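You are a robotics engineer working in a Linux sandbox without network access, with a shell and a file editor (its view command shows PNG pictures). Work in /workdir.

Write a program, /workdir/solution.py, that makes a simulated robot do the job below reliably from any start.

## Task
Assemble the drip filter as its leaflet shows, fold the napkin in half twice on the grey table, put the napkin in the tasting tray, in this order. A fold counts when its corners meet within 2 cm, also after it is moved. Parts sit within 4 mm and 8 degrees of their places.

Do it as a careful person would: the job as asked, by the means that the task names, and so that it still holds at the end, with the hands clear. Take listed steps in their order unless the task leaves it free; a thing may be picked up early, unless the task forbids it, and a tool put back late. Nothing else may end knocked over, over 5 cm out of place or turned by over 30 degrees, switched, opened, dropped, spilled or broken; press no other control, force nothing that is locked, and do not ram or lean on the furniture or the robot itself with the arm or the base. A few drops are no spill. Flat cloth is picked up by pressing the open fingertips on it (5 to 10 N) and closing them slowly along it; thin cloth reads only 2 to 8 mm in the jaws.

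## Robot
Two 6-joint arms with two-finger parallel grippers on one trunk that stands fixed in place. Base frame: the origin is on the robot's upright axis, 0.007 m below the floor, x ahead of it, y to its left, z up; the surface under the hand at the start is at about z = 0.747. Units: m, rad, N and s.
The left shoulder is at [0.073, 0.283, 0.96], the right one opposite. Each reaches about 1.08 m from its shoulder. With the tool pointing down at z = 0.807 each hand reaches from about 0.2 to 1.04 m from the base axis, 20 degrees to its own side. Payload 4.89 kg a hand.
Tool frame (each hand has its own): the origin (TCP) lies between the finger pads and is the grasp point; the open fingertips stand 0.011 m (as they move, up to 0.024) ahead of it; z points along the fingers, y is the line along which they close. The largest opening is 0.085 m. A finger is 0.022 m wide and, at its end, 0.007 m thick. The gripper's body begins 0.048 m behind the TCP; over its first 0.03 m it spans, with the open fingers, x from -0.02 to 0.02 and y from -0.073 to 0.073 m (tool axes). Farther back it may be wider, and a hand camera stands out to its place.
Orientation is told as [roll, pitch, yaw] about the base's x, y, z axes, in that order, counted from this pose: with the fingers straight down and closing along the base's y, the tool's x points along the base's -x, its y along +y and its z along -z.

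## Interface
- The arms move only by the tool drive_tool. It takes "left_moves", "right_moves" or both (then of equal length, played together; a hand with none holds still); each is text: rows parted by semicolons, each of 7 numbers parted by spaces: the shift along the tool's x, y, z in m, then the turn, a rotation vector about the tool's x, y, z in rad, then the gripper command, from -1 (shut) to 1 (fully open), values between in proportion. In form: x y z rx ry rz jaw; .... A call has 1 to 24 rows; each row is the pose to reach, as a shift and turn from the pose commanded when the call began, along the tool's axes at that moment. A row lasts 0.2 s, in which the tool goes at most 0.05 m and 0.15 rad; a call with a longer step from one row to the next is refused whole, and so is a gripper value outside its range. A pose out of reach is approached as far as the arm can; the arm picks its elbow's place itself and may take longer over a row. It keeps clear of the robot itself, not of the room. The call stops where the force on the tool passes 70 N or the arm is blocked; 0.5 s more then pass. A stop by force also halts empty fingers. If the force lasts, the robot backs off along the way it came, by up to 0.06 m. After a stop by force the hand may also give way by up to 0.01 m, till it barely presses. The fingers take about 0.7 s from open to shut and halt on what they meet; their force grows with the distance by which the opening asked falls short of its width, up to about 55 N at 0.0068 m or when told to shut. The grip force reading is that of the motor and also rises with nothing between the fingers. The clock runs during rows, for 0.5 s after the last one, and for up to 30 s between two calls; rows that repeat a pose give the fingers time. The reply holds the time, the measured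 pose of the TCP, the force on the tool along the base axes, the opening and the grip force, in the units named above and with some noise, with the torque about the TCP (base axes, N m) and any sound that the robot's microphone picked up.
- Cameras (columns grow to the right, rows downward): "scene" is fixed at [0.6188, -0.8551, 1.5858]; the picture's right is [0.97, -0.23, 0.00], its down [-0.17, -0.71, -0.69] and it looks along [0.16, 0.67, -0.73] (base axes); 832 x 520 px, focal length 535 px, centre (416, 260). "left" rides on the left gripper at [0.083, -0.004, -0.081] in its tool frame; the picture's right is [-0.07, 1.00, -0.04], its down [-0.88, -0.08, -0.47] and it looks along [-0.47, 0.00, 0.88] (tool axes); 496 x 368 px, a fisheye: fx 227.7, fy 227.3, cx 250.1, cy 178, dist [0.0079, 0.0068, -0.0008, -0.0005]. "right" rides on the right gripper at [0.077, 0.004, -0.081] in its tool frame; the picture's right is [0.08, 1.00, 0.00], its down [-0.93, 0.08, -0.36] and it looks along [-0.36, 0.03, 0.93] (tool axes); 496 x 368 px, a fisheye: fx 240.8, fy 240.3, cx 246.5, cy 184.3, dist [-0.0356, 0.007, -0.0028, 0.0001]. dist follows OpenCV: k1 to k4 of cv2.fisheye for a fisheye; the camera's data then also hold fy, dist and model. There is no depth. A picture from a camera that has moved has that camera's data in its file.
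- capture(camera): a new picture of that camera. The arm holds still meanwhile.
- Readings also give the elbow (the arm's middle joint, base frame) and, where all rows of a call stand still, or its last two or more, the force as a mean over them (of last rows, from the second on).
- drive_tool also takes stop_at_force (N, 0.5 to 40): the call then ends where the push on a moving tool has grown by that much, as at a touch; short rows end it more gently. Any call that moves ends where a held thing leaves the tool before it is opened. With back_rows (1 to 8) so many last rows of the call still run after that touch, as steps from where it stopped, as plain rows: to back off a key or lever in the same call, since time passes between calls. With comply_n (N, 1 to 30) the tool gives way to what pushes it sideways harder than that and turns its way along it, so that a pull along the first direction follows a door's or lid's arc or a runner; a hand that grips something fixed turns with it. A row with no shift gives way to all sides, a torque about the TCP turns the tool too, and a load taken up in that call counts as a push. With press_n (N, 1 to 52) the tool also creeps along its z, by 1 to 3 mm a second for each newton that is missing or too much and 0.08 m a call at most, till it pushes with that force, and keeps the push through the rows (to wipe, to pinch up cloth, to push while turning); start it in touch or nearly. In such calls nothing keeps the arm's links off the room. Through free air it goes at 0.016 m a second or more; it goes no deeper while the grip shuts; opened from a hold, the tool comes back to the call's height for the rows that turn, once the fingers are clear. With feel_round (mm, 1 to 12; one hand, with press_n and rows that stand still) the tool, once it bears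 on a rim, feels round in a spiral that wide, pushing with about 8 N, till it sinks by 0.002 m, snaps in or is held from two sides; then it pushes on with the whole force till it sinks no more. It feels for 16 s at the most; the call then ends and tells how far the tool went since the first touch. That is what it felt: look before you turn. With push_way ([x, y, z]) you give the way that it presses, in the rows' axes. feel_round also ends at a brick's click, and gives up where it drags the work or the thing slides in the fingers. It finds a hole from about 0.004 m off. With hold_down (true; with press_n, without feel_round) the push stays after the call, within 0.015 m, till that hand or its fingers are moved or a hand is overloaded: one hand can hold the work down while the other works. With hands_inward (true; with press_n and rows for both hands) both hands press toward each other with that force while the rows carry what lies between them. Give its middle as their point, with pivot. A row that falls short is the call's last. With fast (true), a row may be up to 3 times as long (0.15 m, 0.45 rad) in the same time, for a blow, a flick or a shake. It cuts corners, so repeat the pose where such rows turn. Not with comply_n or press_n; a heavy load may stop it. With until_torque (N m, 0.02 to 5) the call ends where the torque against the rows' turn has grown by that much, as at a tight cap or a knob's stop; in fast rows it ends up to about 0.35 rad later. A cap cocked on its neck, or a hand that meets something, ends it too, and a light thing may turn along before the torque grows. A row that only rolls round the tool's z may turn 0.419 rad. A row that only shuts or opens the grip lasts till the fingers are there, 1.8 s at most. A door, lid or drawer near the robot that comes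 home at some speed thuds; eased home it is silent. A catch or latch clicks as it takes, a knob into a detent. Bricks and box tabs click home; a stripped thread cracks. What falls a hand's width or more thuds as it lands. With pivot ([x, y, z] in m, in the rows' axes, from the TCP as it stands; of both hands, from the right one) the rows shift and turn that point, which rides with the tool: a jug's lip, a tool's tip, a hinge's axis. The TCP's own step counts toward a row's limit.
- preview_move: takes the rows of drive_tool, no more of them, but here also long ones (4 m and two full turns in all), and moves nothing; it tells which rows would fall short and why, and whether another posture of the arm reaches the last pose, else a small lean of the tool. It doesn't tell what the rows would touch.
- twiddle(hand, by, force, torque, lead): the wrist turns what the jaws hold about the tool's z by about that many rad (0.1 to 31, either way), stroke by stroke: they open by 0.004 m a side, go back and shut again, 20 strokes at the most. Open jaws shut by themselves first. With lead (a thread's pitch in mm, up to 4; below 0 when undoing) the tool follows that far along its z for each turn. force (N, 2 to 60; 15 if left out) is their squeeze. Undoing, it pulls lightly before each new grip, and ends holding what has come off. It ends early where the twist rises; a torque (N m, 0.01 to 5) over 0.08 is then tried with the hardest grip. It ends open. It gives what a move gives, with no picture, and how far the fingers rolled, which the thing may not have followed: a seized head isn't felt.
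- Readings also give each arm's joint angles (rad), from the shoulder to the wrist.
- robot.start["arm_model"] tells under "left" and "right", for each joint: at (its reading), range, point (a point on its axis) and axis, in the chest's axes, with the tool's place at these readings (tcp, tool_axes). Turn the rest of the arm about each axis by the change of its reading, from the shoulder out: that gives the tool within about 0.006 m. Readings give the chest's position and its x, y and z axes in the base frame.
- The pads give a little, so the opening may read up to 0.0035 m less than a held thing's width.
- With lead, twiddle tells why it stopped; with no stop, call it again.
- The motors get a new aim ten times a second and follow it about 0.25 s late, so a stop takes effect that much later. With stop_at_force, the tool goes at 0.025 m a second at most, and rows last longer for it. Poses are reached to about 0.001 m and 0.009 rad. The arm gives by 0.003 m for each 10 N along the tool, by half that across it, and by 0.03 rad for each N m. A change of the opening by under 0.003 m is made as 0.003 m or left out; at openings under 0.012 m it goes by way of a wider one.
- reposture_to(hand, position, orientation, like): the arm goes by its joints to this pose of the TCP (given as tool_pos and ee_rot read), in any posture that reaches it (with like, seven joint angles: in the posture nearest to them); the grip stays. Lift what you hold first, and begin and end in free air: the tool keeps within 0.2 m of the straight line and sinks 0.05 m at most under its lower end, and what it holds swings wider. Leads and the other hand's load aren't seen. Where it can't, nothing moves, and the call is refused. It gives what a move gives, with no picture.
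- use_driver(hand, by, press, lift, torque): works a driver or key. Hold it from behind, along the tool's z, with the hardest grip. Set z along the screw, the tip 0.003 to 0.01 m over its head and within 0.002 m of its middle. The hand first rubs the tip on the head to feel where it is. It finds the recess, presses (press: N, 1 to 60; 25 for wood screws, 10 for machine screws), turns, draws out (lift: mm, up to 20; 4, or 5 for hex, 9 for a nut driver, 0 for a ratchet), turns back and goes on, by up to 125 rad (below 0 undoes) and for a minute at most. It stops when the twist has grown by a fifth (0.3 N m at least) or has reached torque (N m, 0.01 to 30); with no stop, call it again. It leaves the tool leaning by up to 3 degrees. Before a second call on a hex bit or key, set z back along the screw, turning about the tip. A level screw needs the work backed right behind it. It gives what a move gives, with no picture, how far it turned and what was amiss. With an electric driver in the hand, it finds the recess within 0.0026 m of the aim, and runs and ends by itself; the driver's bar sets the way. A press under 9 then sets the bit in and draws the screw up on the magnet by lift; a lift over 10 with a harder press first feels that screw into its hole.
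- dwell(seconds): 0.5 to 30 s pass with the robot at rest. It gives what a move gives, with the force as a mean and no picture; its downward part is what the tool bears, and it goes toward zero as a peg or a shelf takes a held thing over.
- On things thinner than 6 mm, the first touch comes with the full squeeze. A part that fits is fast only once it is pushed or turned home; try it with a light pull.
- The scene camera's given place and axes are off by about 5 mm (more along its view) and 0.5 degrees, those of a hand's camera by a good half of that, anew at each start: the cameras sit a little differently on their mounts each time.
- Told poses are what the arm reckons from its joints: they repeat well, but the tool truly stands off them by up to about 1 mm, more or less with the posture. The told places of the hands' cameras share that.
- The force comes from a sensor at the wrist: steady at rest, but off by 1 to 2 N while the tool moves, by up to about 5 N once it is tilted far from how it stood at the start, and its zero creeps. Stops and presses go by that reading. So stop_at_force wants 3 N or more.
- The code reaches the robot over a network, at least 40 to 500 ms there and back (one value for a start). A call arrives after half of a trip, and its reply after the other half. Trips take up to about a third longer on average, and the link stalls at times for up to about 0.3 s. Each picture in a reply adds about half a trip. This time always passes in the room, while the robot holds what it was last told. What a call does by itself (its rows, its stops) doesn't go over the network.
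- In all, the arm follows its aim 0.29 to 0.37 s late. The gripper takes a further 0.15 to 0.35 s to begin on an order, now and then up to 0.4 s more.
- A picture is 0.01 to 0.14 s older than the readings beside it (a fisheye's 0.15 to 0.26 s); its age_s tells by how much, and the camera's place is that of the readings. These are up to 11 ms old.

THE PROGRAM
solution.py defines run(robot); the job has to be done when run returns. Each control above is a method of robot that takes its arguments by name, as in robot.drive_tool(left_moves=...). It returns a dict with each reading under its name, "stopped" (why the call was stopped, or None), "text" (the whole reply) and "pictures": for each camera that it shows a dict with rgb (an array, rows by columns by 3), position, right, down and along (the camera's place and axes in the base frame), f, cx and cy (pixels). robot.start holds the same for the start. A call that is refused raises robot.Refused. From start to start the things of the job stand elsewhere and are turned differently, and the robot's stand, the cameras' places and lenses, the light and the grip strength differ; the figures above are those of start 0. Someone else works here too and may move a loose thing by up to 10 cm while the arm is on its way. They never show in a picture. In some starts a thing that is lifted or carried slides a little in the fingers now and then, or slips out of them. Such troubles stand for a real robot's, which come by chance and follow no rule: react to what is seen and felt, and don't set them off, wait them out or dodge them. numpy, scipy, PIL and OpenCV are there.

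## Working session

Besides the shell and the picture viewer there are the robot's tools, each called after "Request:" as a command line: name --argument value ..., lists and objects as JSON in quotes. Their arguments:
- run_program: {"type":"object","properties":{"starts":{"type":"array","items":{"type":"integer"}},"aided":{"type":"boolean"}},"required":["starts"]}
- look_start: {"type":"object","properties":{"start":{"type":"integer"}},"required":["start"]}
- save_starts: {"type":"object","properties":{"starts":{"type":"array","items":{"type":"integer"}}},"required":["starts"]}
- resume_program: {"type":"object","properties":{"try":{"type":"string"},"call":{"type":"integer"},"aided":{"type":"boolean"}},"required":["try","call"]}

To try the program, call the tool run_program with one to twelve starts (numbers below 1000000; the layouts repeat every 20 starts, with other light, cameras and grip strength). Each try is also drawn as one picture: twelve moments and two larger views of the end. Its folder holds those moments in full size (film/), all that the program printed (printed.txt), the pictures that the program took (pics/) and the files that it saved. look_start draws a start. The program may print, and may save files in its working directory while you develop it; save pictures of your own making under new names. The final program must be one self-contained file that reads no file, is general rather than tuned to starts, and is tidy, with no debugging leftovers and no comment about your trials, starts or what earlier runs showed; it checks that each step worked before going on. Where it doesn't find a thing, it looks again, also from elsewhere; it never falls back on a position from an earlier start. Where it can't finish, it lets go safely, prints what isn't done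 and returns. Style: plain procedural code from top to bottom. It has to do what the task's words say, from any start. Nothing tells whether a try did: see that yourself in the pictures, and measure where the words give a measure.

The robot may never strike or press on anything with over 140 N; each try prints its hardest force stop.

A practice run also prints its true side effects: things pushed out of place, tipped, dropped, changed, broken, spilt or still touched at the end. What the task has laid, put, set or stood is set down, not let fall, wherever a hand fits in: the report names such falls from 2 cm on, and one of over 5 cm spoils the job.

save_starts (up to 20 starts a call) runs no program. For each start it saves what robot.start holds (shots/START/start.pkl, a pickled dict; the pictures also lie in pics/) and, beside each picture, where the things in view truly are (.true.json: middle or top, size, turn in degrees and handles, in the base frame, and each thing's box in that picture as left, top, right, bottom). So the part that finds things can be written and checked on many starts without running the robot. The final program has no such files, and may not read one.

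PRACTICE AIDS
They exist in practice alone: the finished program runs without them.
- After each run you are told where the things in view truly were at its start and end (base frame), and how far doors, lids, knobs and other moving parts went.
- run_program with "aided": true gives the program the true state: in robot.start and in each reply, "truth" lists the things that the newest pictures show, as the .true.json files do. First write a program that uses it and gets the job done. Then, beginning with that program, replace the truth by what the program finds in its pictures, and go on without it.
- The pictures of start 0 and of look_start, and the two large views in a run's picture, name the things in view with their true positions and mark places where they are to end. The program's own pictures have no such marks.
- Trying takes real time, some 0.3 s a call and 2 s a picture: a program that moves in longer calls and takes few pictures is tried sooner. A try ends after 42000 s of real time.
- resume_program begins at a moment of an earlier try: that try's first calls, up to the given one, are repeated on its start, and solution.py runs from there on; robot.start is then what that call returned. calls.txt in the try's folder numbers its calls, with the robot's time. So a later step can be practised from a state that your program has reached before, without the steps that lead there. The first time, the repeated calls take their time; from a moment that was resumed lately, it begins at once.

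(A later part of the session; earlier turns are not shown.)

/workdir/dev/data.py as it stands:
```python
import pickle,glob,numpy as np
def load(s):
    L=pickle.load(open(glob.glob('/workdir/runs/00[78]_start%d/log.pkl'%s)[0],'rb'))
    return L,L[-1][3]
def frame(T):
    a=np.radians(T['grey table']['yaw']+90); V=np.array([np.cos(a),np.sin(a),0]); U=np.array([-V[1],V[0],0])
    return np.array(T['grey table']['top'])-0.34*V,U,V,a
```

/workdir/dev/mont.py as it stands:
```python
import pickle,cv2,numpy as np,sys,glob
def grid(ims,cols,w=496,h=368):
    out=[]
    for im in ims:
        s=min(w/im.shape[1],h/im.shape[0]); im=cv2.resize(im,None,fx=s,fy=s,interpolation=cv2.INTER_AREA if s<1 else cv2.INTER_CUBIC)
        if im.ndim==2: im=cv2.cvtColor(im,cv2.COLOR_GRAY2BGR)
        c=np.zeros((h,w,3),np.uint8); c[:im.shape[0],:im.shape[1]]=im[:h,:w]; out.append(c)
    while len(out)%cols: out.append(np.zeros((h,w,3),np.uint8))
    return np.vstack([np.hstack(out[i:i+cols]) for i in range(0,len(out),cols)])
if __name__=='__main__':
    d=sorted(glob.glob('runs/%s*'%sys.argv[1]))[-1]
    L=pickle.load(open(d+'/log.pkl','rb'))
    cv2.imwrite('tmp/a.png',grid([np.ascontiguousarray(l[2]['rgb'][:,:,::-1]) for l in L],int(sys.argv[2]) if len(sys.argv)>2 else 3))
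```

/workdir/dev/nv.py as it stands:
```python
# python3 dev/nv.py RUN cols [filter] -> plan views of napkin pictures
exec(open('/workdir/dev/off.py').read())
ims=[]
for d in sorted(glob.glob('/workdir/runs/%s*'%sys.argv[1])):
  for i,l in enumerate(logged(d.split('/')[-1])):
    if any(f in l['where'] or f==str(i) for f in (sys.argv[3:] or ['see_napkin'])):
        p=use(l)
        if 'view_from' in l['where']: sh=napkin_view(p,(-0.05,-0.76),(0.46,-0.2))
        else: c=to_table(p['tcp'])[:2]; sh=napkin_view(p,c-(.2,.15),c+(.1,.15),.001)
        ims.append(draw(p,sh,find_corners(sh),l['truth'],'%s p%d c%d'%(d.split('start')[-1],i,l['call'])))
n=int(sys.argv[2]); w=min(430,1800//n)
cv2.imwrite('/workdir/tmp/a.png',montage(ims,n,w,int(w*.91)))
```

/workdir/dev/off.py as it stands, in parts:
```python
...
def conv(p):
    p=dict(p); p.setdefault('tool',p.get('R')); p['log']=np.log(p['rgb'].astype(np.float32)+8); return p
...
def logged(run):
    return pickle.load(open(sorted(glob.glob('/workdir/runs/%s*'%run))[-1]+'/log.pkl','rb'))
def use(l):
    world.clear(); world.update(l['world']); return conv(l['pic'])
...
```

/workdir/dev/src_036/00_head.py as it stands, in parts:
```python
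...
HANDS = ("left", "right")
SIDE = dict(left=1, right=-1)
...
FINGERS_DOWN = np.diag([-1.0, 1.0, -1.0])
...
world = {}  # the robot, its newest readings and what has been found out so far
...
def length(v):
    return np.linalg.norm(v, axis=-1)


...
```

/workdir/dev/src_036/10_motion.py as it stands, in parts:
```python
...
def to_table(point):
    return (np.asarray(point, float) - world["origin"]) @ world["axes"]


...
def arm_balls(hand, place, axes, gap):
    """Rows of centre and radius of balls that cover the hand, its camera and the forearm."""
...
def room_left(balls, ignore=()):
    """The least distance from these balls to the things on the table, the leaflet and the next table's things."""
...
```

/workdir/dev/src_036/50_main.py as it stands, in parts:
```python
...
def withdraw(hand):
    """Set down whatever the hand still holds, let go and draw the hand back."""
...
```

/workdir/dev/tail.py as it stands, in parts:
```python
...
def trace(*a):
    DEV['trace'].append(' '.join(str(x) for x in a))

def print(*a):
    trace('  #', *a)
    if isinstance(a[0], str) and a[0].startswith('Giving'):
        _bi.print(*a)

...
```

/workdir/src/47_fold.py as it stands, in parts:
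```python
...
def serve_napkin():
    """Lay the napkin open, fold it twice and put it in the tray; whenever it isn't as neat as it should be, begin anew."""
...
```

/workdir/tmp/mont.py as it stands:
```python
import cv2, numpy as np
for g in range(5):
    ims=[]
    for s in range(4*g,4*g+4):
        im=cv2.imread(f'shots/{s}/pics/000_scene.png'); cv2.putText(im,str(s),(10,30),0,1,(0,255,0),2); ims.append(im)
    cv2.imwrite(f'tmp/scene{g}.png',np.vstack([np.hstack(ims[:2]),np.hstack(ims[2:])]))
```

```bash
cd /workdir && cat > dev/mock.py <<'E'
# kinematic stand-in for the robot: exec after dev/off.py, then mock(logged_entry)
class Mock:
    class Refused(Exception): pass
    def __init__(s):
        s.r={'stopped':None}; s.floor=0.0015; s.room=1
        for h in HANDS: s.r.update({h+'_tool_pos':np.array([.46,.48*SIDE[h],1.06]),h+'_ee_rot':[0,0,0],h+'_finger_gap':.085})
    def drive_tool(s,**k):
        s.r=dict(s.r)
        for h in HANDS:
            if h+'_moves' not in k: continue
            rows=np.array([r.split() for r in k[h+'_moves'].split(';')],float); assert len(rows)<=24
            R0=Rotation.from_euler('xyz',s.r[h+'_ee_rot']).as_matrix()@FINGERS_DOWN; p0=s.r[h+'_tool_pos']
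            full=np.vstack([np.zeros(7),rows]); rot=Rotation.from_rotvec(full[:,3:6])
            assert length(np.diff(full[:,:3],axis=0)).max()<=.05 and (rot[:-1].inv()*rot[1:]).magnitude().max()<=.15,'long row'
            room=min(room_left(arm_balls(h,to_table(p0+R0@r[:3]),world['axes'].T@R0@q.as_matrix(),(r[6]+1)*.0425)) for r,q in zip(full,rot))
            s.r.update({h+'_tool_pos':p0+R0@rows[-1,:3],h+'_ee_rot':Rotation.from_matrix(R0@rot[-1].as_matrix()@FINGERS_DOWN).as_euler('xyz'),h+'_finger_gap':max((rows[-1,6]+1)*.0425,s.floor)})
            f=sys._getframe(2)
            while f.f_code.co_name in('travel','move'): f=f.f_back
            print('  ',f.f_code.co_name,h[0],len(rows),np.round(to_table(s.r[h+'_tool_pos']),3),'room %.3f'%room)
        return s.r
def mock(l):
    use(l); world['robot']=Mock(); world['reply']=world['robot'].r; world['jaws']={h:.085 for h in HANDS}
def snap(*a): pass
E
cat > tmp/t7.py <<'E'
exec(open('/workdir/dev/off.py').read()); exec(open('/workdir/dev/mock.py').read())
L=logged('036_start44'); mock(L[41]); seq=iter([41,41,41,43,44,74,75,76,77,78,79,80,81])
look=lambda h: conv(L[next(seq)]['pic'])
serve_napkin(); [withdraw(h) for h in HANDS]
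E
python3 tmp/t7.py 2>&1 | grep -v "carry_edge\|grip_edge\|drop_cloth" | cut -c1-110
```

```text
   fly r 15 [ 0.16 -0.45  0.36] room 0.281
edge 0.324 straight 0.999 own 1.00 1.00 [ 0.02553435 -0.24493102] [ 0.03143272 -0.56840298]
side 0.321
   fly r 11 [ 0.071 -0.532  0.086] room 0.119
   fly l 13 [-0.107  0.038  0.125] room 0.045
   fly l 12 [ 0.066 -0.28   0.086] room 0.033
edge 0.325 straight 0.997 own 1.00 1.00 [ 0.02566389 -0.24542791] [ 0.03070259 -0.57020604]
   fly l 3 [ 0.066 -0.281  0.051] room 0.099
   feel_down l 11 [ 0.066 -0.281  0.021] room 0.069
   fly r 3 [ 0.07  -0.534  0.051] room 0.099
   feel_down r 11 [ 0.07  -0.534  0.021] room 0.069
   slide l 12 [ 0.021 -0.234  0.021] room 0.069
   slide r 12 [ 0.021 -0.486  0.021] room 0.069
   slide l 2 [ 0.021 -0.234  0.071] room 0.069
   slide r 2 [ 0.021 -0.486  0.071] room 0.069
   fly r 19 [-0.028 -0.502  0.085] room 0.078
   fly l 19 [-0.028 -0.218  0.085] room 0.057
shut [0.0015, 0.0015]
edge 0.323 straight 0.999 own 1.00 0.95 [ 0.01501248 -0.25133159] [ 0.01467526 -0.57386503]
   lay_edge_on l 19 [ 0.018 -0.273  0.029] room 0.043
   lay_edge_on r 19 [ 0.018 -0.552  0.029] room 0.043
   lay_edge_on l 7 [-0.008 -0.273  0.042] room 0.043
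   lay_edge_on r 7 [-0.008 -0.552  0.042] room 0.043
   fly l 14 [-0.146  0.064  0.132] room 0.037
   fly l 13 [-0.227  0.259  0.317] room 0.036
   fly r 13 [ 0.097 -0.488  0.132] room 0.146
   fly r 13 [ 0.16 -0.45  0.36] room 0.165
sides [0.32999966 0.14114706 0.33074723 0.15642802] of 0.162 0.324 area 0.98
sides [0.15642802 0.32999966 0.14114706 0.33074723] of 0.162 0.324 area 0.98
   fly r 11 [ 0.107 -0.403  0.037] room 0.085
   feel_down r 11 [ 0.107 -0.403  0.007] room 0.055
   slide r 24 [ 0.182 -0.36   0.007] room 0.055
   slide r 2 [ 0.182 -0.36   0.057] room 0.055
   fly r 20 [ 0.07 -0.36  0.14] room 0.105
edge 0.158 straight 1.000 own 1.00 1.00 [ 0.01972711 -0.28622934] [ 0.02484896 -0.44447652]
   fly r 5 [ 0.082 -0.363  0.037] room 0.085
   feel_down r 11 [ 0.082 -0.363  0.007] room 0.055
   slide r 10 [ 0.037 -0.36   0.007] room 0.055
   slide r 2 [ 0.037 -0.36   0.057] room 0.055
   fly r 20 [-0.032 -0.419  0.085] room 0.080
   fly l 15 [-0.145  0.022  0.125] room 0.036
   fly l 14 [-0.035 -0.301  0.085] room 0.032
shut [0.0015, 0.0015]
edge 0.168 straight 1.000 own 1.00 1.00 [ 0.0497875  -0.30312477] [ 0.03312286 -0.47048804]
   lay_edge_on l 20 [ 0.052 -0.324  0.029] room 0.042
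   lay_edge_on r 20 [ 0.043 -0.445  0.029] room 0.043
   lay_edge_on l 7 [ 0.022 -0.323  0.042] room 0.042
   lay_edge_on r 7 [ 0.013 -0.442  0.042] room 0.043
   fly l 15 [-0.132  0.039  0.132] room 0.042
   fly l 14 [-0.227  0.259  0.317] room 0.038
   fly r 12 [ 0.114 -0.448  0.132] room 0.146
   fly r 11 [ 0.16 -0.45  0.36] room 0.170
sides [0.16163351 0.15167153 0.16568381 0.15528447] of 0.162 0.162 area 0.98
   fly r 15 [ 0.22 -0.8   0.27] room 0.232
   fly r 19 [ 0.097 -0.392  0.037] room 0.085
   feel_down r 10 [ 0.097 -0.392  0.007] room 0.055
   slide r 9 [ 0.085 -0.36   0.007] room 0.055
   slide r 2 [ 0.085 -0.36   0.057] room 0.055
   fly r 5 [ 0.07 -0.36  0.14] room 0.105
edge 0.163 straight 1.000 own 1.00 1.00 [ 0.0214839  -0.27929598] [ 0.02528585 -0.44223011]
   fly r 5 [ 0.083 -0.359  0.037] room 0.085
   feel_down r 10 [ 0.083 -0.359  0.007] room 0.055
   slide r 10 [ 0.034 -0.36   0.007] room 0.055
   slide r 2 [ 0.034 -0.36   0.057] room 0.055
   fly r 19 [-0.035 -0.375  0.085] room 0.082
shut [0.0015]
   put_in_tray r 21 [ 0.224 -0.744  0.223] room 0.170
   put_in_tray r 20 [ 0.076 -0.835  0.039] room 0.003
   put_in_tray r 1 [ 0.076 -0.835  0.047] room -0.013
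   put_in_tray r 8 [ 0.029 -0.84   0.1  ] room -0.005
   fly r 13 [ 0.143 -0.816  0.125] room 0.037
   fly r 12 [ 0.22 -0.8   0.27] room 0.087
sides [0.16398035 0.15701178 0.18334561 0.16155579] of 0.162 0.162 area 1.07
   fly r 11 [-0.08  -0.695  0.317] room 0.220
```

Request:
run_program --starts '[41,43,45,46,47,48,49,50]' --aided true

```text
start 41: the program ran to its end; ended at 910 s after 347 calls; force stops 0; side effects: none; picture: runs/037_start41/film.png
truly, at the start (base frame, m): coaster middle [0.883, -0.217, 0.745], turned 8.0 degrees; tasting glass middle [0.803, 0.074, 0.78], turned 91.0 degrees; filter plate middle [0.649, -0.033, 0.747], turned 79.0 degrees; filter cup middle [0.793, -0.008, 0.765], turned 93.0 degrees; filter press middle [1.009, -0.011, 0.759], turned 173.0 degrees; filter lid middle [0.739, -0.179, 0.753], turned 1.0 degrees; napkin middle [0.768, -0.386, 0.752], its own corners [[0.743, -0.342, 0.738], [0.806, -0.292, 0.746], [0.874, -0.362, 0.738], [0.673, -0.476, 0.738]], 33% lying open; grey table top [0.897, -0.352, 0.738], turned -99.0 degrees; tasting tray top [0.75, -0.667, 0.742], turned -92.0 degrees; tower lid middle [0.715, 0.188, 0.752], turned -91.0 degrees; drip spreader middle [0.831, 0.258, 0.747], turned -149.0 degrees; water vessel middle [0.734, 0.363, 0.778], turned -95.0 degrees; coffee cylinder middle [0.924, 0.145, 0.767], turned -127.0 degrees; ceramic filter middle [0.886, 0.321, 0.772], turned -150.0 degrees; tower pillar middle [0.805, 0.399, 0.766], turned -91.0 degrees
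truly, at the end (base frame, m): coaster middle [0.862, 0.067, 0.745], turned 1.0 degrees; tasting glass middle [0.863, 0.067, 0.786], turned 104.0 degrees; filter plate middle [0.864, 0.066, 0.831], turned 88.0 degrees; filter cup middle [0.865, 0.067, 0.857], turned 66.0 degrees; filter lid middle [0.866, 0.066, 0.892], turned 20.0 degrees; napkin middle [0.748, -0.669, 0.746], its own corners [[0.671, -0.743, 0.753], [0.67, -0.745, 0.757], [0.663, -0.746, 0.743], [0.667, -0.743, 0.745]], 26% lying open; grey table top [0.897, -0.352, 0.738], turned -99.0 degrees; tasting tray top [0.75, -0.667, 0.743], turned -92.0 degrees; water vessel middle [0.734, 0.363, 0.778], turned -95.0 degrees; knurled dome nut middle [0.738, 0.49, 0.749], turned -96.0 degrees; knurled dome nut middle [0.77, 0.529, 0.749], turned -114.0 degrees

start 43: the program ran to its end; ended at 600 s after 288 calls; force stops 0; side effects: none; picture: runs/037_start43/film.png
truly, at the start (base frame, m): coaster middle [0.883, 0.086, 0.748], turned -163.0 degrees; tasting glass middle [0.853, 0.232, 0.779], turned -3.0 degrees; filter plate middle [0.986, 0.184, 0.75], turned -174.0 degrees; filter cup middle [0.73, 0.169, 0.766], turned -64.0 degrees; filter press middle [0.776, 0.035, 0.761], turned -130.0 degrees; filter lid middle [0.769, -0.132, 0.756], turned -111.0 degrees; napkin middle [0.809, -0.24, 0.758], its own corners [[0.785, -0.194, 0.743], [0.858, -0.151, 0.743], [0.889, -0.272, 0.743], [0.71, -0.329, 0.743]], 34% lying open; grey table top [0.971, -0.197, 0.742], turned -88.0 degrees; tasting tray top [0.793, -0.54, 0.747], turned -94.0 degrees; tower lid middle [0.669, 0.31, 0.756], turned -65.0 degrees; water vessel middle [0.687, 0.446, 0.779], turned -95.0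 degrees; drip spreader middle [0.808, 0.381, 0.752], turned -130.0 degrees
truly, at the end (base frame, m): coaster middle [0.858, 0.195, 0.748], turned -169.0 degrees; tasting glass middle [0.858, 0.194, 0.785], turned 29.0 degrees; filter plate middle [0.858, 0.194, 0.825], turned -104.0 degrees; filter cup middle [0.858, 0.194, 0.848], turned -60.0 degrees; filter lid middle [0.857, 0.194, 0.879], turned -88.0 degrees; napkin middle [0.791, -0.544, 0.751], its own corners [[0.709, -0.613, 0.76], [0.711, -0.618, 0.761], [0.705, -0.614, 0.756], [0.718, -0.614, 0.75]], 26% lying open; grey table top [0.971, -0.197, 0.742], turned -88.0 degrees; tasting tray top [0.793, -0.54, 0.747], turned -94.0 degrees; water vessel middle [0.687, 0.446, 0.779], turned -95.0 degrees; knurled dome nut middle [0.637, 0.617, 0.753], turned -96.0 degrees; knurled dome nut middle [0.684, 0.551, 0.753], turned -62.0 degrees; tower pillar middle [0.701, 0.602, 0.774], turned -45.0 degrees; tower pillar middle [0.744, 0.493, 0.774], turned -62.0 degrees; tower lid middle [0.669, 0.31, 0.756], turned -65.0 degrees; tower pillar middle [0.75, 0.654, 0.774], turned -61.0 degrees

start 45: the program ran to its end; ended at 1390 s after 516 calls; force stops 0; side effects: none; picture: runs/037_start45/film.png
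truly, at the start (base frame, m): coaster middle [0.602, 0.319, 0.756], turned 114.0 degrees; tasting glass middle [0.69, 0.415, 0.79], turned 128.0 degrees; filter plate middle [0.683, 0.179, 0.758], turned 26.0 degrees; filter cup middle [0.768, 0.418, 0.775], turned -101.0 degrees; filter press middle [0.568, 0.4, 0.77], turned -44.0 degrees; filter lid middle [0.803, 0.261, 0.764], turned -121.0 degrees; napkin middle [0.875, 0.005, 0.767], its own corners [[0.826, 0.039, 0.75], [0.861, 0.069, 0.797], [0.982, 0.086, 0.75], [0.85, -0.127, 0.75]], 31% lying open; grey table top [0.93, 0.061, 0.749], turned -80.0 degrees; tasting tray top [0.871, -0.288, 0.754], turned -82.0 degrees; tower lid middle [0.576, 0.548, 0.763], turned -49.0 degrees; water vessel middle [0.613, 0.656, 0.786], turned -80.0 degrees; drip spreader middle [0.683, 0.621, 0.758], turned -130.0 degrees; coffee cylinder middle [0.808, 0.561, 0.776], turned -88.0 degrees; ceramic filter middle [0.687, 0.697, 0.787], turned -41.0 degrees; knurled dome nut middle [0.495, 0.703, 0.76], turned -25.0 degrees; drip flask middle [0.793, 0.702, 0.782], turned -40.0 degrees
truly, at the end (base frame, m): coaster middle [0.802, 0.437, 0.756], turned 137.0 degrees; tasting glass middle [0.801, 0.437, 0.796], turned 130.0 degrees; filter plate middle [0.801, 0.436, 0.839], turned 49.0 degrees; filter cup middle [0.801, 0.437, 0.865], turned -99.0 degrees; filter lid middle [0.801, 0.437, 0.899], turned -107.0 degrees; napkin middle [0.775, 0.095, 0.753], its own corners [[0.971, -0.005, 0.75], [0.856, 0.281, 0.773], [0.581, 0.197, 0.75], [0.673, -0.097, 0.758]], 86% lying open; grey table top [0.93, 0.061, 0.749], turned -80.0 degrees; tasting tray top [0.871, -0.288, 0.754], turned -82.0 degrees; tower lid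 middle [0.576, 0.548, 0.763], turned -49.0 degrees; water vessel middle [0.613, 0.656, 0.786], turned -80.0 degrees; knurled dome nut middle [0.495, 0.703, 0.76], turned -25.0 degrees; tower pillar middle [0.538, 0.748, 0.779], turned -68.0 degrees; drip spreader middle [0.683, 0.621, 0.758], turned -130.0 degrees; ceramic filter middle [0.687, 0.697, 0.787], turned -41.0 degrees; lot block middle [0.509, -0.796, 0.769], turned -170.0 degrees; knurled dome nut middle [0.484, 0.791, 0.76], turned -72.0 degrees
Giving up: the napkin won't lie neatly

start 46: the program ran to its end; ended at 932 s after 385 calls; force stops 0; side effects: none; picture: runs/037_start46/film.png
truly, at the start (base frame, m): coaster middle [0.782, 0.327, 0.751], turned -177.0 degrees; tasting glass middle [0.908, 0.209, 0.784], turned 79.0 degrees; filter plate middle [0.766, 0.131, 0.753], turned 86.0 degrees; filter cup middle [0.629, 0.361, 0.77], turned -162.0 degrees; filter press middle [0.883, 0.437, 0.764], turned -171.0 degrees; filter lid middle [0.694, 0.242, 0.758], turned -132.0 degrees; napkin middle [0.807, -0.05, 0.758], its own corners [[0.76, -0.012, 0.745], [0.808, 0.048, 0.759], [0.969, -0.019, 0.745], [0.735, -0.173, 0.745]], 39% lying open; grey table top [0.924, 0.029, 0.744], turned -80.0 degrees; tasting tray top [0.833, -0.341, 0.749], turned -91.0 degrees; tasting tray middle [0.833, -0.341, 0.758], turned -91.0 degrees; tower lid middle [0.555, 0.589, 0.758], turned -23.0 degrees; drip spreader middle [0.686, 0.577, 0.753], turned -133.0 degrees; water vessel middle [0.631, 0.637, 0.781], turned -90.0 degrees; coffee cylinder middle [0.822, 0.571, 0.771], turned -113.0 degrees
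truly, at the end (base frame, m): coaster middle [0.759, 0.404, 0.751], turned 167.0 degrees; tasting glass middle [0.759, 0.404, 0.79], turned 91.0 degrees; filter plate middle [0.76, 0.404, 0.833], turned 118.0 degrees; filter cup middle [0.76, 0.404, 0.858], turned -158.0 degrees; filter lid middle [0.76, 0.405, 0.891], turned -118.0 degrees; napkin middle [0.835, -0.345, 0.751], its own corners [[0.757, -0.422, 0.753], [0.751, -0.417, 0.751], [0.749, -0.416, 0.75], [0.755, -0.412, 0.749]], 26% lying open; grey table top [0.924, 0.029, 0.744], turned -80.0 degrees; tasting tray top [0.833, -0.341, 0.749], turned -91.0 degrees; tower lid middle [0.555, 0.589, 0.758], turned -23.0 degrees; water vessel middle [0.631, 0.637, 0.781], turned -90.0 degrees; knurled dome nut middle [0.494, 0.683, 0.755], turned -33.0 degrees; tower pillar middle [0.555, 0.733, 0.773], turned -80.0 degrees; drip spreader middle [0.686, 0.577, 0.753], turned -133.0 degrees; tower pillar middle [0.612, 0.73, 0.773], turned -53.0 degrees; ceramic filter middle [0.713, 0.67, 0.78], turned -69.0 degrees; knurled dome nut middle [0.486, 0.796, 0.755], turned -33.0 degrees

start 47: the program ran to its end; ended at 490 s after 223 calls; force stops 0; side effects: none; picture: runs/037_start47/film.png
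truly, at the start (base frame, m): coaster middle [0.887, 0.069, 0.749], turned -96.0 degrees; tasting glass middle [0.992, 0.064, 0.782], turned -115.0 degrees; filter plate middle [0.845, -0.058, 0.751], turned -69.0 degrees; filter cup middle [0.641, -0.002, 0.768], turned -54.0 degrees; filter press middle [0.789, 0.075, 0.763], turned -126.0 degrees; filter lid middle [0.67, 0.193, 0.757], turned -100.0 degrees; napkin middle [0.755, -0.27, 0.757], its own corners [[0.724, -0.227, 0.744], [0.793, -0.176, 0.744], [0.845, -0.302, 0.749], [0.653, -0.339, 0.744]], 35% lying open; grey table top [0.885, -0.265, 0.743], turned -100.0 degrees; tasting tray top [0.646, -0.56, 0.748], turned -99.0 degrees; tasting tray middle [0.646, -0.56, 0.756], turned -99.0 degrees
truly, at the end (base frame, m): coaster middle [0.887, 0.146, 0.749], turned -137.0 degrees; tasting glass middle [0.888, 0.147, 0.788], turned -112.0 degrees; filter plate middle [0.888, 0.147, 0.829], turned -56.0 degrees; filter cup middle [0.889, 0.147, 0.853], turned -36.0 degrees; filter lid middle [0.889, 0.147, 0.886], turned -96.0 degrees; napkin middle [0.792, -0.172, 0.748], its own corners [[0.588, -0.176, 0.75], [0.715, -0.259, 0.744], [0.917, -0.244, 0.744], [0.722, -0.183, 0.75]], 35% lying open; grey table top [0.885, -0.265, 0.743], turned -100.0 degrees; tasting tray top [0.646, -0.56, 0.748], turned -99.0 degrees; drip filter leaflet middle [1.129, -0.054, 0.884], turned -99.0 degrees; tasting tray middle [0.646, -0.56, 0.756], turned -99.0 degrees
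Giving up: the left arm was held up: None
Giving up: row 1 steps farther than a row can; nothing moved
Giving up: row 1 steps farther than a row can; nothing moved

start 48: the program ran to its end; ended at 1141 s after 514 calls; force stops 0; side effects: none; picture: runs/037_start48/film.png
truly, at the start (base frame, m): coaster middle [0.87, -0.084, 0.737], turned -170.0 degrees; tasting glass middle [0.897, 0.194, 0.771], turned 92.0 degrees; filter plate middle [0.758, 0.037, 0.739], turned 176.0 degrees; filter cup middle [0.624, -0.071, 0.757], turned -123.0 degrees; filter press middle [0.622, 0.123, 0.751], turned 31.0 degrees; filter lid middle [0.748, 0.16, 0.745], turned 164.0 degrees; napkin middle [0.846, -0.248, 0.745], its own corners [[0.805, -0.215, 0.731], [0.923, -0.154, 0.732], [0.969, -0.21, 0.744], [0.789, -0.362, 0.731]], 36% lying open; grey table top [0.915, -0.223, 0.731], turned -93.0 degrees; tasting tray top [0.747, -0.554, 0.736], turned -90.0 degrees; tower lid middle [0.641, 0.379, 0.745], turned -107.0 degrees; water vessel middle [0.701, 0.45, 0.767], turned -76.0 degrees; drip spreader middle [0.804, 0.374, 0.739], turned -100.0 degrees; tasting tray middle [0.747, -0.554, 0.744], turned -90.0 degrees; knurled dome nut middle [0.647, 0.496, 0.742], turned -119.0 degrees; coffee cylinder middle [0.909, 0.356, 0.758], turned -134.0 degrees
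truly, at the end (base frame, m): coaster middle [0.873, 0.177, 0.737], turned -51.0 degrees; tasting glass middle [0.873, 0.177, 0.778], turned 90.0 degrees; filter plate middle [0.873, 0.177, 0.821], turned -171.0 degrees; filter cup middle [0.873, 0.177, 0.846], turned -99.0 degrees; filter lid middle [0.873, 0.177, 0.881], turned 168.0 degrees; napkin middle [0.807, -0.122, 0.735], its own corners [[0.842, -0.157, 0.734], [0.634, -0.077, 0.731], [0.648, -0.199, 0.733], [0.91, -0.241, 0.748]], 41% lying open; grey table top [0.915, -0.223, 0.731], turned -93.0 degrees; tasting tray top [0.747, -0.554, 0.736], turned -90.0 degrees; knurled dome nut middle [0.647, 0.496, 0.742], turned -119.0 degrees; water vessel middle [0.701, 0.45, 0.767], turned -76.0 degrees; tower lid middle [0.641, 0.379, 0.745], turned -107.0 degrees; tower pillar middle [0.704, 0.515, 0.762], turned -136.0 degrees; knurled dome nut middle [0.682, 0.63, 0.742], turned -83.0 degrees; tower pillar middle [0.75, 0.552, 0.762], turned -55.0 degrees; tasting tray middle [0.747, -0.554, 0.744], turned -90.0 degrees
Giving up: the napkin won't lie neatly

start 49: the program ran to its end; ended at 1225 s after 513 calls; force stops 0; side effects: none; picture: runs/037_start49/film.png
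truly, at the start (base frame, m): coaster middle [0.875, -0.255, 0.751], turned -77.0 degrees; tasting glass middle [0.711, -0.055, 0.786], turned -39.0 degrees; filter plate middle [0.736, 0.079, 0.753], turned 61.0 degrees; filter cup middle [1.019, -0.054, 0.771], turned 35.0 degrees; filter press middle [0.87, 0.056, 0.765], turned -28.0 degrees; filter lid middle [0.906, -0.072, 0.759], turned 73.0 degrees; napkin middle [0.789, -0.362, 0.762], its own corners [[0.765, -0.308, 0.745], [0.816, -0.262, 0.76], [0.824, -0.298, 0.767], [0.719, -0.485, 0.745]], 28% lying open; grey table top [0.893, -0.369, 0.744], turned -103.0 degrees; tasting tray top [0.673, -0.663, 0.749], turned -103.0 degrees; knurled dome nut middle [0.786, 0.518, 0.755], turned -112.0 degrees; tasting tray middle [0.673, -0.663, 0.758], turned -103.0 degrees; knurled dome nut middle [0.779, 0.402, 0.755], turned -162.0 degrees; tower pillar middle [0.848, 0.52, 0.774], turned -68.0 degrees; water vessel middle [0.784, 0.317, 0.781], turned -70.0 degrees; tower pillar middle [0.899, 0.564, 0.774], turned -93.0 degrees; tower pillar middle [0.883, 0.407, 0.774], turned -115.0 degrees
truly, at the end (base frame, m): coaster middle [0.855, 0.048, 0.751], turned -48.0 degrees; tasting glass middle [0.855, 0.048, 0.792], turned -28.0 degrees; filter plate middle [0.857, 0.047, 0.836], turned 62.0 degrees; filter cup middle [0.858, 0.047, 0.862], turned 48.0 degrees; filter lid middle [0.858, 0.047, 0.897], turned 81.0 degrees; napkin middle [0.669, -0.666, 0.754], its own corners [[0.578, -0.726, 0.757], [0.585, -0.724, 0.756], [0.578, -0.718, 0.755], [0.575, -0.716, 0.749]], 25% lying open; grey table top [0.893, -0.369, 0.744], turned -103.0 degrees; tasting tray top [0.673, -0.663, 0.749], turned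 -103.0 degrees; tasting tray middle [0.673, -0.663, 0.758], turned -103.0 degrees; knurled dome nut middle [0.786, 0.518, 0.755], turned -112.0 degrees

start 50: the program ran to its end; ended at 773 s after 364 calls; force stops 0; side effects: none; picture: runs/037_start50/film.png
truly, at the start (base frame, m): coaster middle [0.771, 0.063, 0.755], turned -40.0 degrees; tasting glass middle [0.64, 0.079, 0.789], turned -64.0 degrees; filter plate middle [0.96, -0.074, 0.757], turned -54.0 degrees; filter cup middle [0.844, 0.242, 0.774], turned 42.0 degrees; filter press middle [0.634, 0.21, 0.769], turned -128.0 degrees; filter lid middle [0.863, 0.057, 0.762], turned 76.0 degrees; napkin middle [0.824, -0.182, 0.765], its own corners [[0.791, -0.15, 0.748], [0.853, -0.09, 0.748], [0.942, -0.176, 0.748], [0.756, -0.311, 0.748]], 32% lying open; grey table top [0.914, -0.171, 0.748], turned -92.0 degrees; tasting tray top [0.752, -0.5, 0.753], turned -92.0 degrees; tower lid middle [0.71, 0.371, 0.762], turned -121.0 degrees; tasting tray middle [0.752, -0.5, 0.761], turned -92.0 degrees; coffee cylinder middle [0.865, 0.368, 0.775], turned -53.0 degrees; drip spreader middle [0.795, 0.416, 0.757], turned -55.0 degrees; water vessel middle [0.71, 0.529, 0.783], turned -112.0 degrees; ceramic filter middle [0.828, 0.489, 0.783], turned -117.0 degrees
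truly, at the end (base frame, m): coaster middle [0.87, 0.228, 0.755], turned -48.0 degrees; tasting glass middle [0.87, 0.228, 0.795], turned -47.0 degrees; filter plate middle [0.869, 0.228, 0.838], turned -64.0 degrees; filter cup middle [0.869, 0.228, 0.864], turned 47.0 degrees; filter lid middle [0.869, 0.229, 0.899], turned 88.0 degrees; napkin middle [0.758, -0.233, 0.751], its own corners [[0.562, -0.096, 0.756], [0.703, -0.356, 0.755], [0.972, -0.271, 0.748], [0.701, -0.311, 0.748]], 44% lying open; grey table top [0.914, -0.171, 0.748], turned -92.0 degrees; tasting tray top [0.752, -0.5, 0.753], turned -92.0 degrees; water vessel middle [0.71, 0.529, 0.783], turned -112.0 degrees; knurled dome nut middle [0.65, 0.682, 0.759], turned -88.0 degrees; tower lid middle [0.71, 0.371, 0.762], turned -121.0 degrees; knurled dome nut middle [0.71, 0.623, 0.759], turned -106.0 degrees; tasting tray middle [0.752, -0.5, 0.761], turned -92.0 degrees; tower pillar middle [0.697, 0.709, 0.779], turned -73.0 degrees; tower pillar middle [0.768, 0.597, 0.779], turned -37.0 degrees; tower pillar middle [0.745, 0.659, 0.779], turned -74.0 degrees
Giving up: the left arm was held up: None
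```

```bash
cd /workdir; cp -r src dev/src_037; python3 dev/res.py 037
```

```text
41 909s LLFFT lost[] search0 miss0 high[-2.0 0.9 1.1 1.4 1.3] cpu 21 | off 1 tilt 0 dz 0 -0 1 1 1 1 | spread 16 tray [-2. -2.]
43 600s LFFT lost['plate'] search0 miss0 high[0.4 0.5 0.5 0.9 0.6] cpu 18 | off 2 tilt 0 dz -0 0 1 1 1 0 | spread 14 tray [-2. -4.]
45 1390s LFFTLLLLLLLLLL lost[] search0 miss0 high[-0.1 0.2 0.4 0.9 0.8] cpu 37 | off 1 tilt 0 dz 0 0 0 1 1 1 | spread 439 tray [-27. 394.] Giving up: the napkin won't lie neatly
46 932s LFFFFLLFFT lost['carry_edge', 'grip_edge'] search0 miss0 high[0.3 0.3 0.6 1.1 0.8] cpu 24 | off 2 tilt 0 dz 0 -0 1 1 1 0 | spread 11 tray [ 1. -4.]
47 489s LLL lost['carry_edge'] search0 miss0 high[-0.0 -0.3 0.0 0.6 -0.0] cpu 19 | off 1 tilt 0 dz -1 -1 -1 -1 -1 -1 | spread 336 tray [ 77. 407.] Giving up: the left arm was held up: None Giving up: row 1 steps farther than a row can; nothing moved Giving up: row 1 steps farther than a row can; nothing moved
48 1141s LLLLLLLLLFFTLL lost['carry_edge'] search0 miss0 high[0.1 0.7 1.1 0.6 0.8] cpu 35 | off 1 tilt 0 dz 1 2 2 2 2 2 | spread 321 tray [ 40. 434.] Giving up: the napkin won't lie neatly
49 1225s LLLLLLFFT lost[] search1 miss0 high[0.2 0.3 3.6 2.9 0.9 1.2 0.9] cpu 34 | off 2 tilt 0 dz -0 0 0 1 1 1 | spread 15 tray [-3. -4.]
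50 773s LLLL lost['carry_edge'] search1 miss0 high[-0.1 -0.0 0.1 4.1 4.2 4.2 4.2 4.1 4.1 4.1 4.1 4.0 3.9 4.2 4.0 4.1 4.0 0.1] cpu 31 | off 2 tilt 0 dz -0 -0 -1 -0 0 0 | spread 446 tray [ -4. 267.] Giving up: the left arm was held up: None
```

```bash
cd /workdir; cat > dev/n.sh <<'E'
# bash dev/n.sh NNN_startK : napkin-phase prints
sed -n '/MARK serve/,$p' /workdir/runs/$1/trace.txt | grep "#\|Error\|held thing\|MARK" | grep -v "pinch<\|closer" | sed 's/^  # //; s/^\([0-9]*\) [0-9]*s \([^ ]*\) .*(\(.*\) hand).*held thing.*/LOST \1 \2 \3/; s/\(pinch\) \[[^]]*\]/\1/; s/^MARK \([^ ]*\) \([0-9]*\).*/@\1 \2/; s/\(own [0-9. ]*\)\[.*/\1/; s/\(0\.[0-9][0-9][0-9]\)[0-9]/\1/g' | tr '\n' ';' | sed 's/  */ /g; s/@/\n/g; s/0\././g'; echo
E
bash dev/n.sh 037_start45; grep -B9 -A3 "Giving up" runs/037_start47/trace.txt | sed 's/C\[.*\]\]//' | cut -c1-220;  grep -B7 "Giving up" runs/037_start50/trace.txt | sed 's/C\[.*\]\]//'| cut -c1-220; sed -i 's/(-0.05,-0.76),(0.46,-0.2)/(-0.05,-0.72),(0.46,-0.14)/' dev/nv.py; python3 dev/nv.py 037_start45 5 see_napkin
```

```text
serve_napkin0 157;edge .231 straight .956 own .61 .86 ;
lay_out0 160;area .033 r [ .241 -.642] .94 l [ .398 -.455] .91;right pinch 1.5;left pinch 1.5;stretch .193 -> .283;edge .313 straight .999 own 1.00 .84 ;side .300;
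fold_over0 185;edge .312 straight .999 own 1.00 .77 ;shut [.001, .001];edge .322 straight .997 own 1.00 1.00 ;sides [.317 .159 .327 .16 ] of .156 .313 area 1.06;sides [.16 .317 .159 .327] of .156 .313 area 1.06;
fold_over1 216;edge .163 straight 1.000 own 1.00 1.00 ;shut [.001, .002];edge .161 straight .998 own .90 .91 ;sides [.167 .159 .174 .165] of .156 .156 area 1.15;
put_in_tray0 249;edge .167 straight 1.000 own 1.00 1.00 ;shut [.003];sides [.168 .165 .182 .175] of .156 .156 area 1.24;sides [.175 .168 .165 .182] of .156 .156 area 1.24;sides [.167 .159 .195 .176] of .156 .156 area 1.27;sides [.176 .167 .159 .195 ] of .156 .156 area 1.27;edge .168 straight 1.000 own 1.00 1.00 ;
lay_out1 275;area .031 r [ .147 -.886 ] .22 l [ .148 -.722] .30;right pinch .9;left pinch 2.4;stretch .130 -> .125;edge .083 straight .933 own .91 .61 ;
lay_out2 305;area .025 l [ .377 -.473] .34;left pinch 1.1;edge .150 straight .998 own 1.00 .99 ;
lay_out3 320;area .035 r [ .177 -.378 ] .85 l [ .451 -.346] .93;right pinch 3.3;left pinch 1.5;stretch .194 -> .275;edge .321 straight .885 own .70 .90 ;
lay_out4 346;area .046 r [ .324 -.561] .28 l [ .388 -.285] .02;right pinch 1.5;edge .318 straight .899 own .57 .87 ;
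lay_out5 364;area .046 r [ .326 -.568] .20 l [ .386 -.296] .02;right pinch 1.5;left pinch 1.5;stretch .218 -> .379;edge .402 straight .750 own .52 .31 ;
lay_out6 391;area .035 r [ .193 -.62 ] .03 l [ .280 -.312 ] .02;right pinch 1.5;edge .399 straight .746 own .52 .31 ;
lay_out7 406;area .036 r [ .282 -.512 ] .01 l [ .206 -.200] .05;right pinch 2.0;left pinch .0;left pinch 1.1;stretch .248 -> .286;edge .386 straight .948 own .50 .23 ;
lay_out8 436;area .031 r [ .201 -.637] .35 l [ .293 -.258] .09;right pinch 1.5;left pinch 2.4;slide in;edge .045 straight .389 own .74 .99 ;
lay_out9 466;area .049 r [ .132 -.400] .44 l [ .128 -.150] .51;right pinch 1.5;left pinch 3.5;stretch .184 -> .227;edge .304 straight .974 own .42 1.00 ;
lay_out10 492;area .055 r [ .235 -.599] .42 l [ .074 -.337] .10;right pinch 1.5;left pinch 1.5;stretch .258 -> .263;Giving up: the napkin won't lie neatly;Not done: the napkin doesn't lie folded in the tray.;
end 516;
207 pic 37 right look<look<pinch_corners
  # closer [-9. 13.]
208 452s pinch<pinch_corners<lay_out R [ 0.3706 -0.3872  0.0537] g0.0335 F[0.4, -0.5, 1.4]  
209 453s pinch<pinch_corners<lay_out R [ 0.3724 -0.3878  0.0367] g0.0335 F[-0.3, 0.4, 2.5]  
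210 455s feel_down<pinch<pinch_corners R [ 0.3713 -0.3876  0.0267] g0.0340 F[0.1, 0.0, 3.2]  stopped in row 6 (right hand): the force on the tool changed by as much as was asked; the commanded pose now lies on the row's 
211 464s pinch<pinch_corners<lay_out R [ 0.3715 -0.3874  0.0271] g0.0059 F[-1.2, -0.7, 8.4]  
  # right pinch [ 0.3729 -0.386 ] 5.9
212 468s fly<pinch_corners<lay_out L [-0.0361 -0.0898  0.1253] g0.0629 F[0.1, 0.5, -0.5]  
213 472s fly<pinch_corners<lay_out L [ 0.1618 -0.4317  0.1254] g0.0356 F[0.3, 0.0, -0.5]  
  # Giving up: the left arm was held up: None
  # Not done: the napkin doesn't lie folded in the tray.
214 478s withdraw<attempt L [ 0.1621 -0.4319  0.0284] g0.0335 F[-0.3, 0.0, -0.5]  
215 480s work_fingers<withdraw<attempt L [ 0.1629 -0.432   0.0259] g0.0489 F[-0.8, -0.2, -0.2]  
216 481s withdraw<attempt L [ 0.1623 -0.432   0.0858] g0.0489 F[-0.3, -0.2, -0.8]  
217 482s fly<park<withdraw L [ 0.1628 -0.4318  0.1214] g0.0489 F[-0.6, -0.4, -0.5]  
  # Giving up: row 1 steps farther than a row can; nothing moved
218 484s withdraw<attempt R [ 0.371  -0.3878  0.0273] g0.0059 F[0.1, 0.1, 4.9]  
219 486s work_fingers<withdraw<attempt R [ 0.3716 -0.3877  0.0271] g0.0205 F[-0.2, -0.5, 4.6]  
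220 487s withdraw<attempt R [ 0.3713 -0.388   0.0851] g0.0208 F[-0.4, 0.0, 0.6]  
221 489s fly<park<withdraw R [ 0.3324 -0.4234  0.1252] g0.0289 F[0.2, -0.2, 1.9]  
  # Giving up: row 1 steps farther than a row can; nothing moved
MARK end 221 [[42, -434, 6], [181, -494, 0], [378, -444, 0], [175, -418, 6]]
cpu 19
349 730s pinch<pinch_corners<lay_out R [ 0.3555 -0.5521  0.0533] g0.0332 F[-0.6, 0.4, 0.6]  
350 731s pinch<pinch_corners<lay_out R [ 0.3547 -0.5517  0.0358] g0.0332 F[-0.2, 0.2, 0.5]  
351 733s feel_down<pinch<pinch_corners R [ 0.3547 -0.5521  0.025 ] g0.0335 F[-0.3, 0.0, 2.1]  stopped in row 6 (right hand): the force on the tool changed by as much as was asked; the commanded pose now lies on the row's
352 736s pinch<pinch_corners<lay_out R [ 0.3549 -0.552   0.0258] g0.0025 F[0.3, 1.0, 7.6]  
  # right pinch [ 0.355  -0.5522] 2.5
353 741s fly<pinch_corners<lay_out L [-0.0252 -0.16    0.1252] g0.0632 F[-0.3, 0.6, -0.1]  
354 744s fly<pinch_corners<lay_out L [ 0.1061 -0.5605  0.1226] g0.0360 F[0.0, 0.6, -0.1]  
  # Giving up: the left arm was held up: NoneTraceback (most recent call last):
  File "/workdir/dev/nv.py", line 10, in <module>
    ims.append(draw(p,sh,find_corners(sh),l['truth'],'%s p%d c%d'%(d.split('start')[-1],i,l['call'])))
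                         ~~~~~~~~~~~~^^^^
  File "/workdir/src/40_napkin.py", line 38, in find_corners
    points, corners = outline(sheet), []
                      ~~~~~~~^^^^^^^
  File "/workdir/src/40_napkin.py", line 27, in outline
    rim = max(cv2.findContours(np.uint8(sheet["cloth"]), cv2.RETR_EXTERNAL, cv2.CHAIN_APPROX_NONE)[0], key=len)[:, 0]
          ~~~^^^^^^^^^^^^^^^^^^^^^^^^^^^^^^^^^^^^^^^^^^^^^^^^^^^^^^^^^^^^^^^^^^^^^^^^^^^^^^^^^^^^^^^^^^^^^^^^^^
ValueError: max() iterable argument is empty
```

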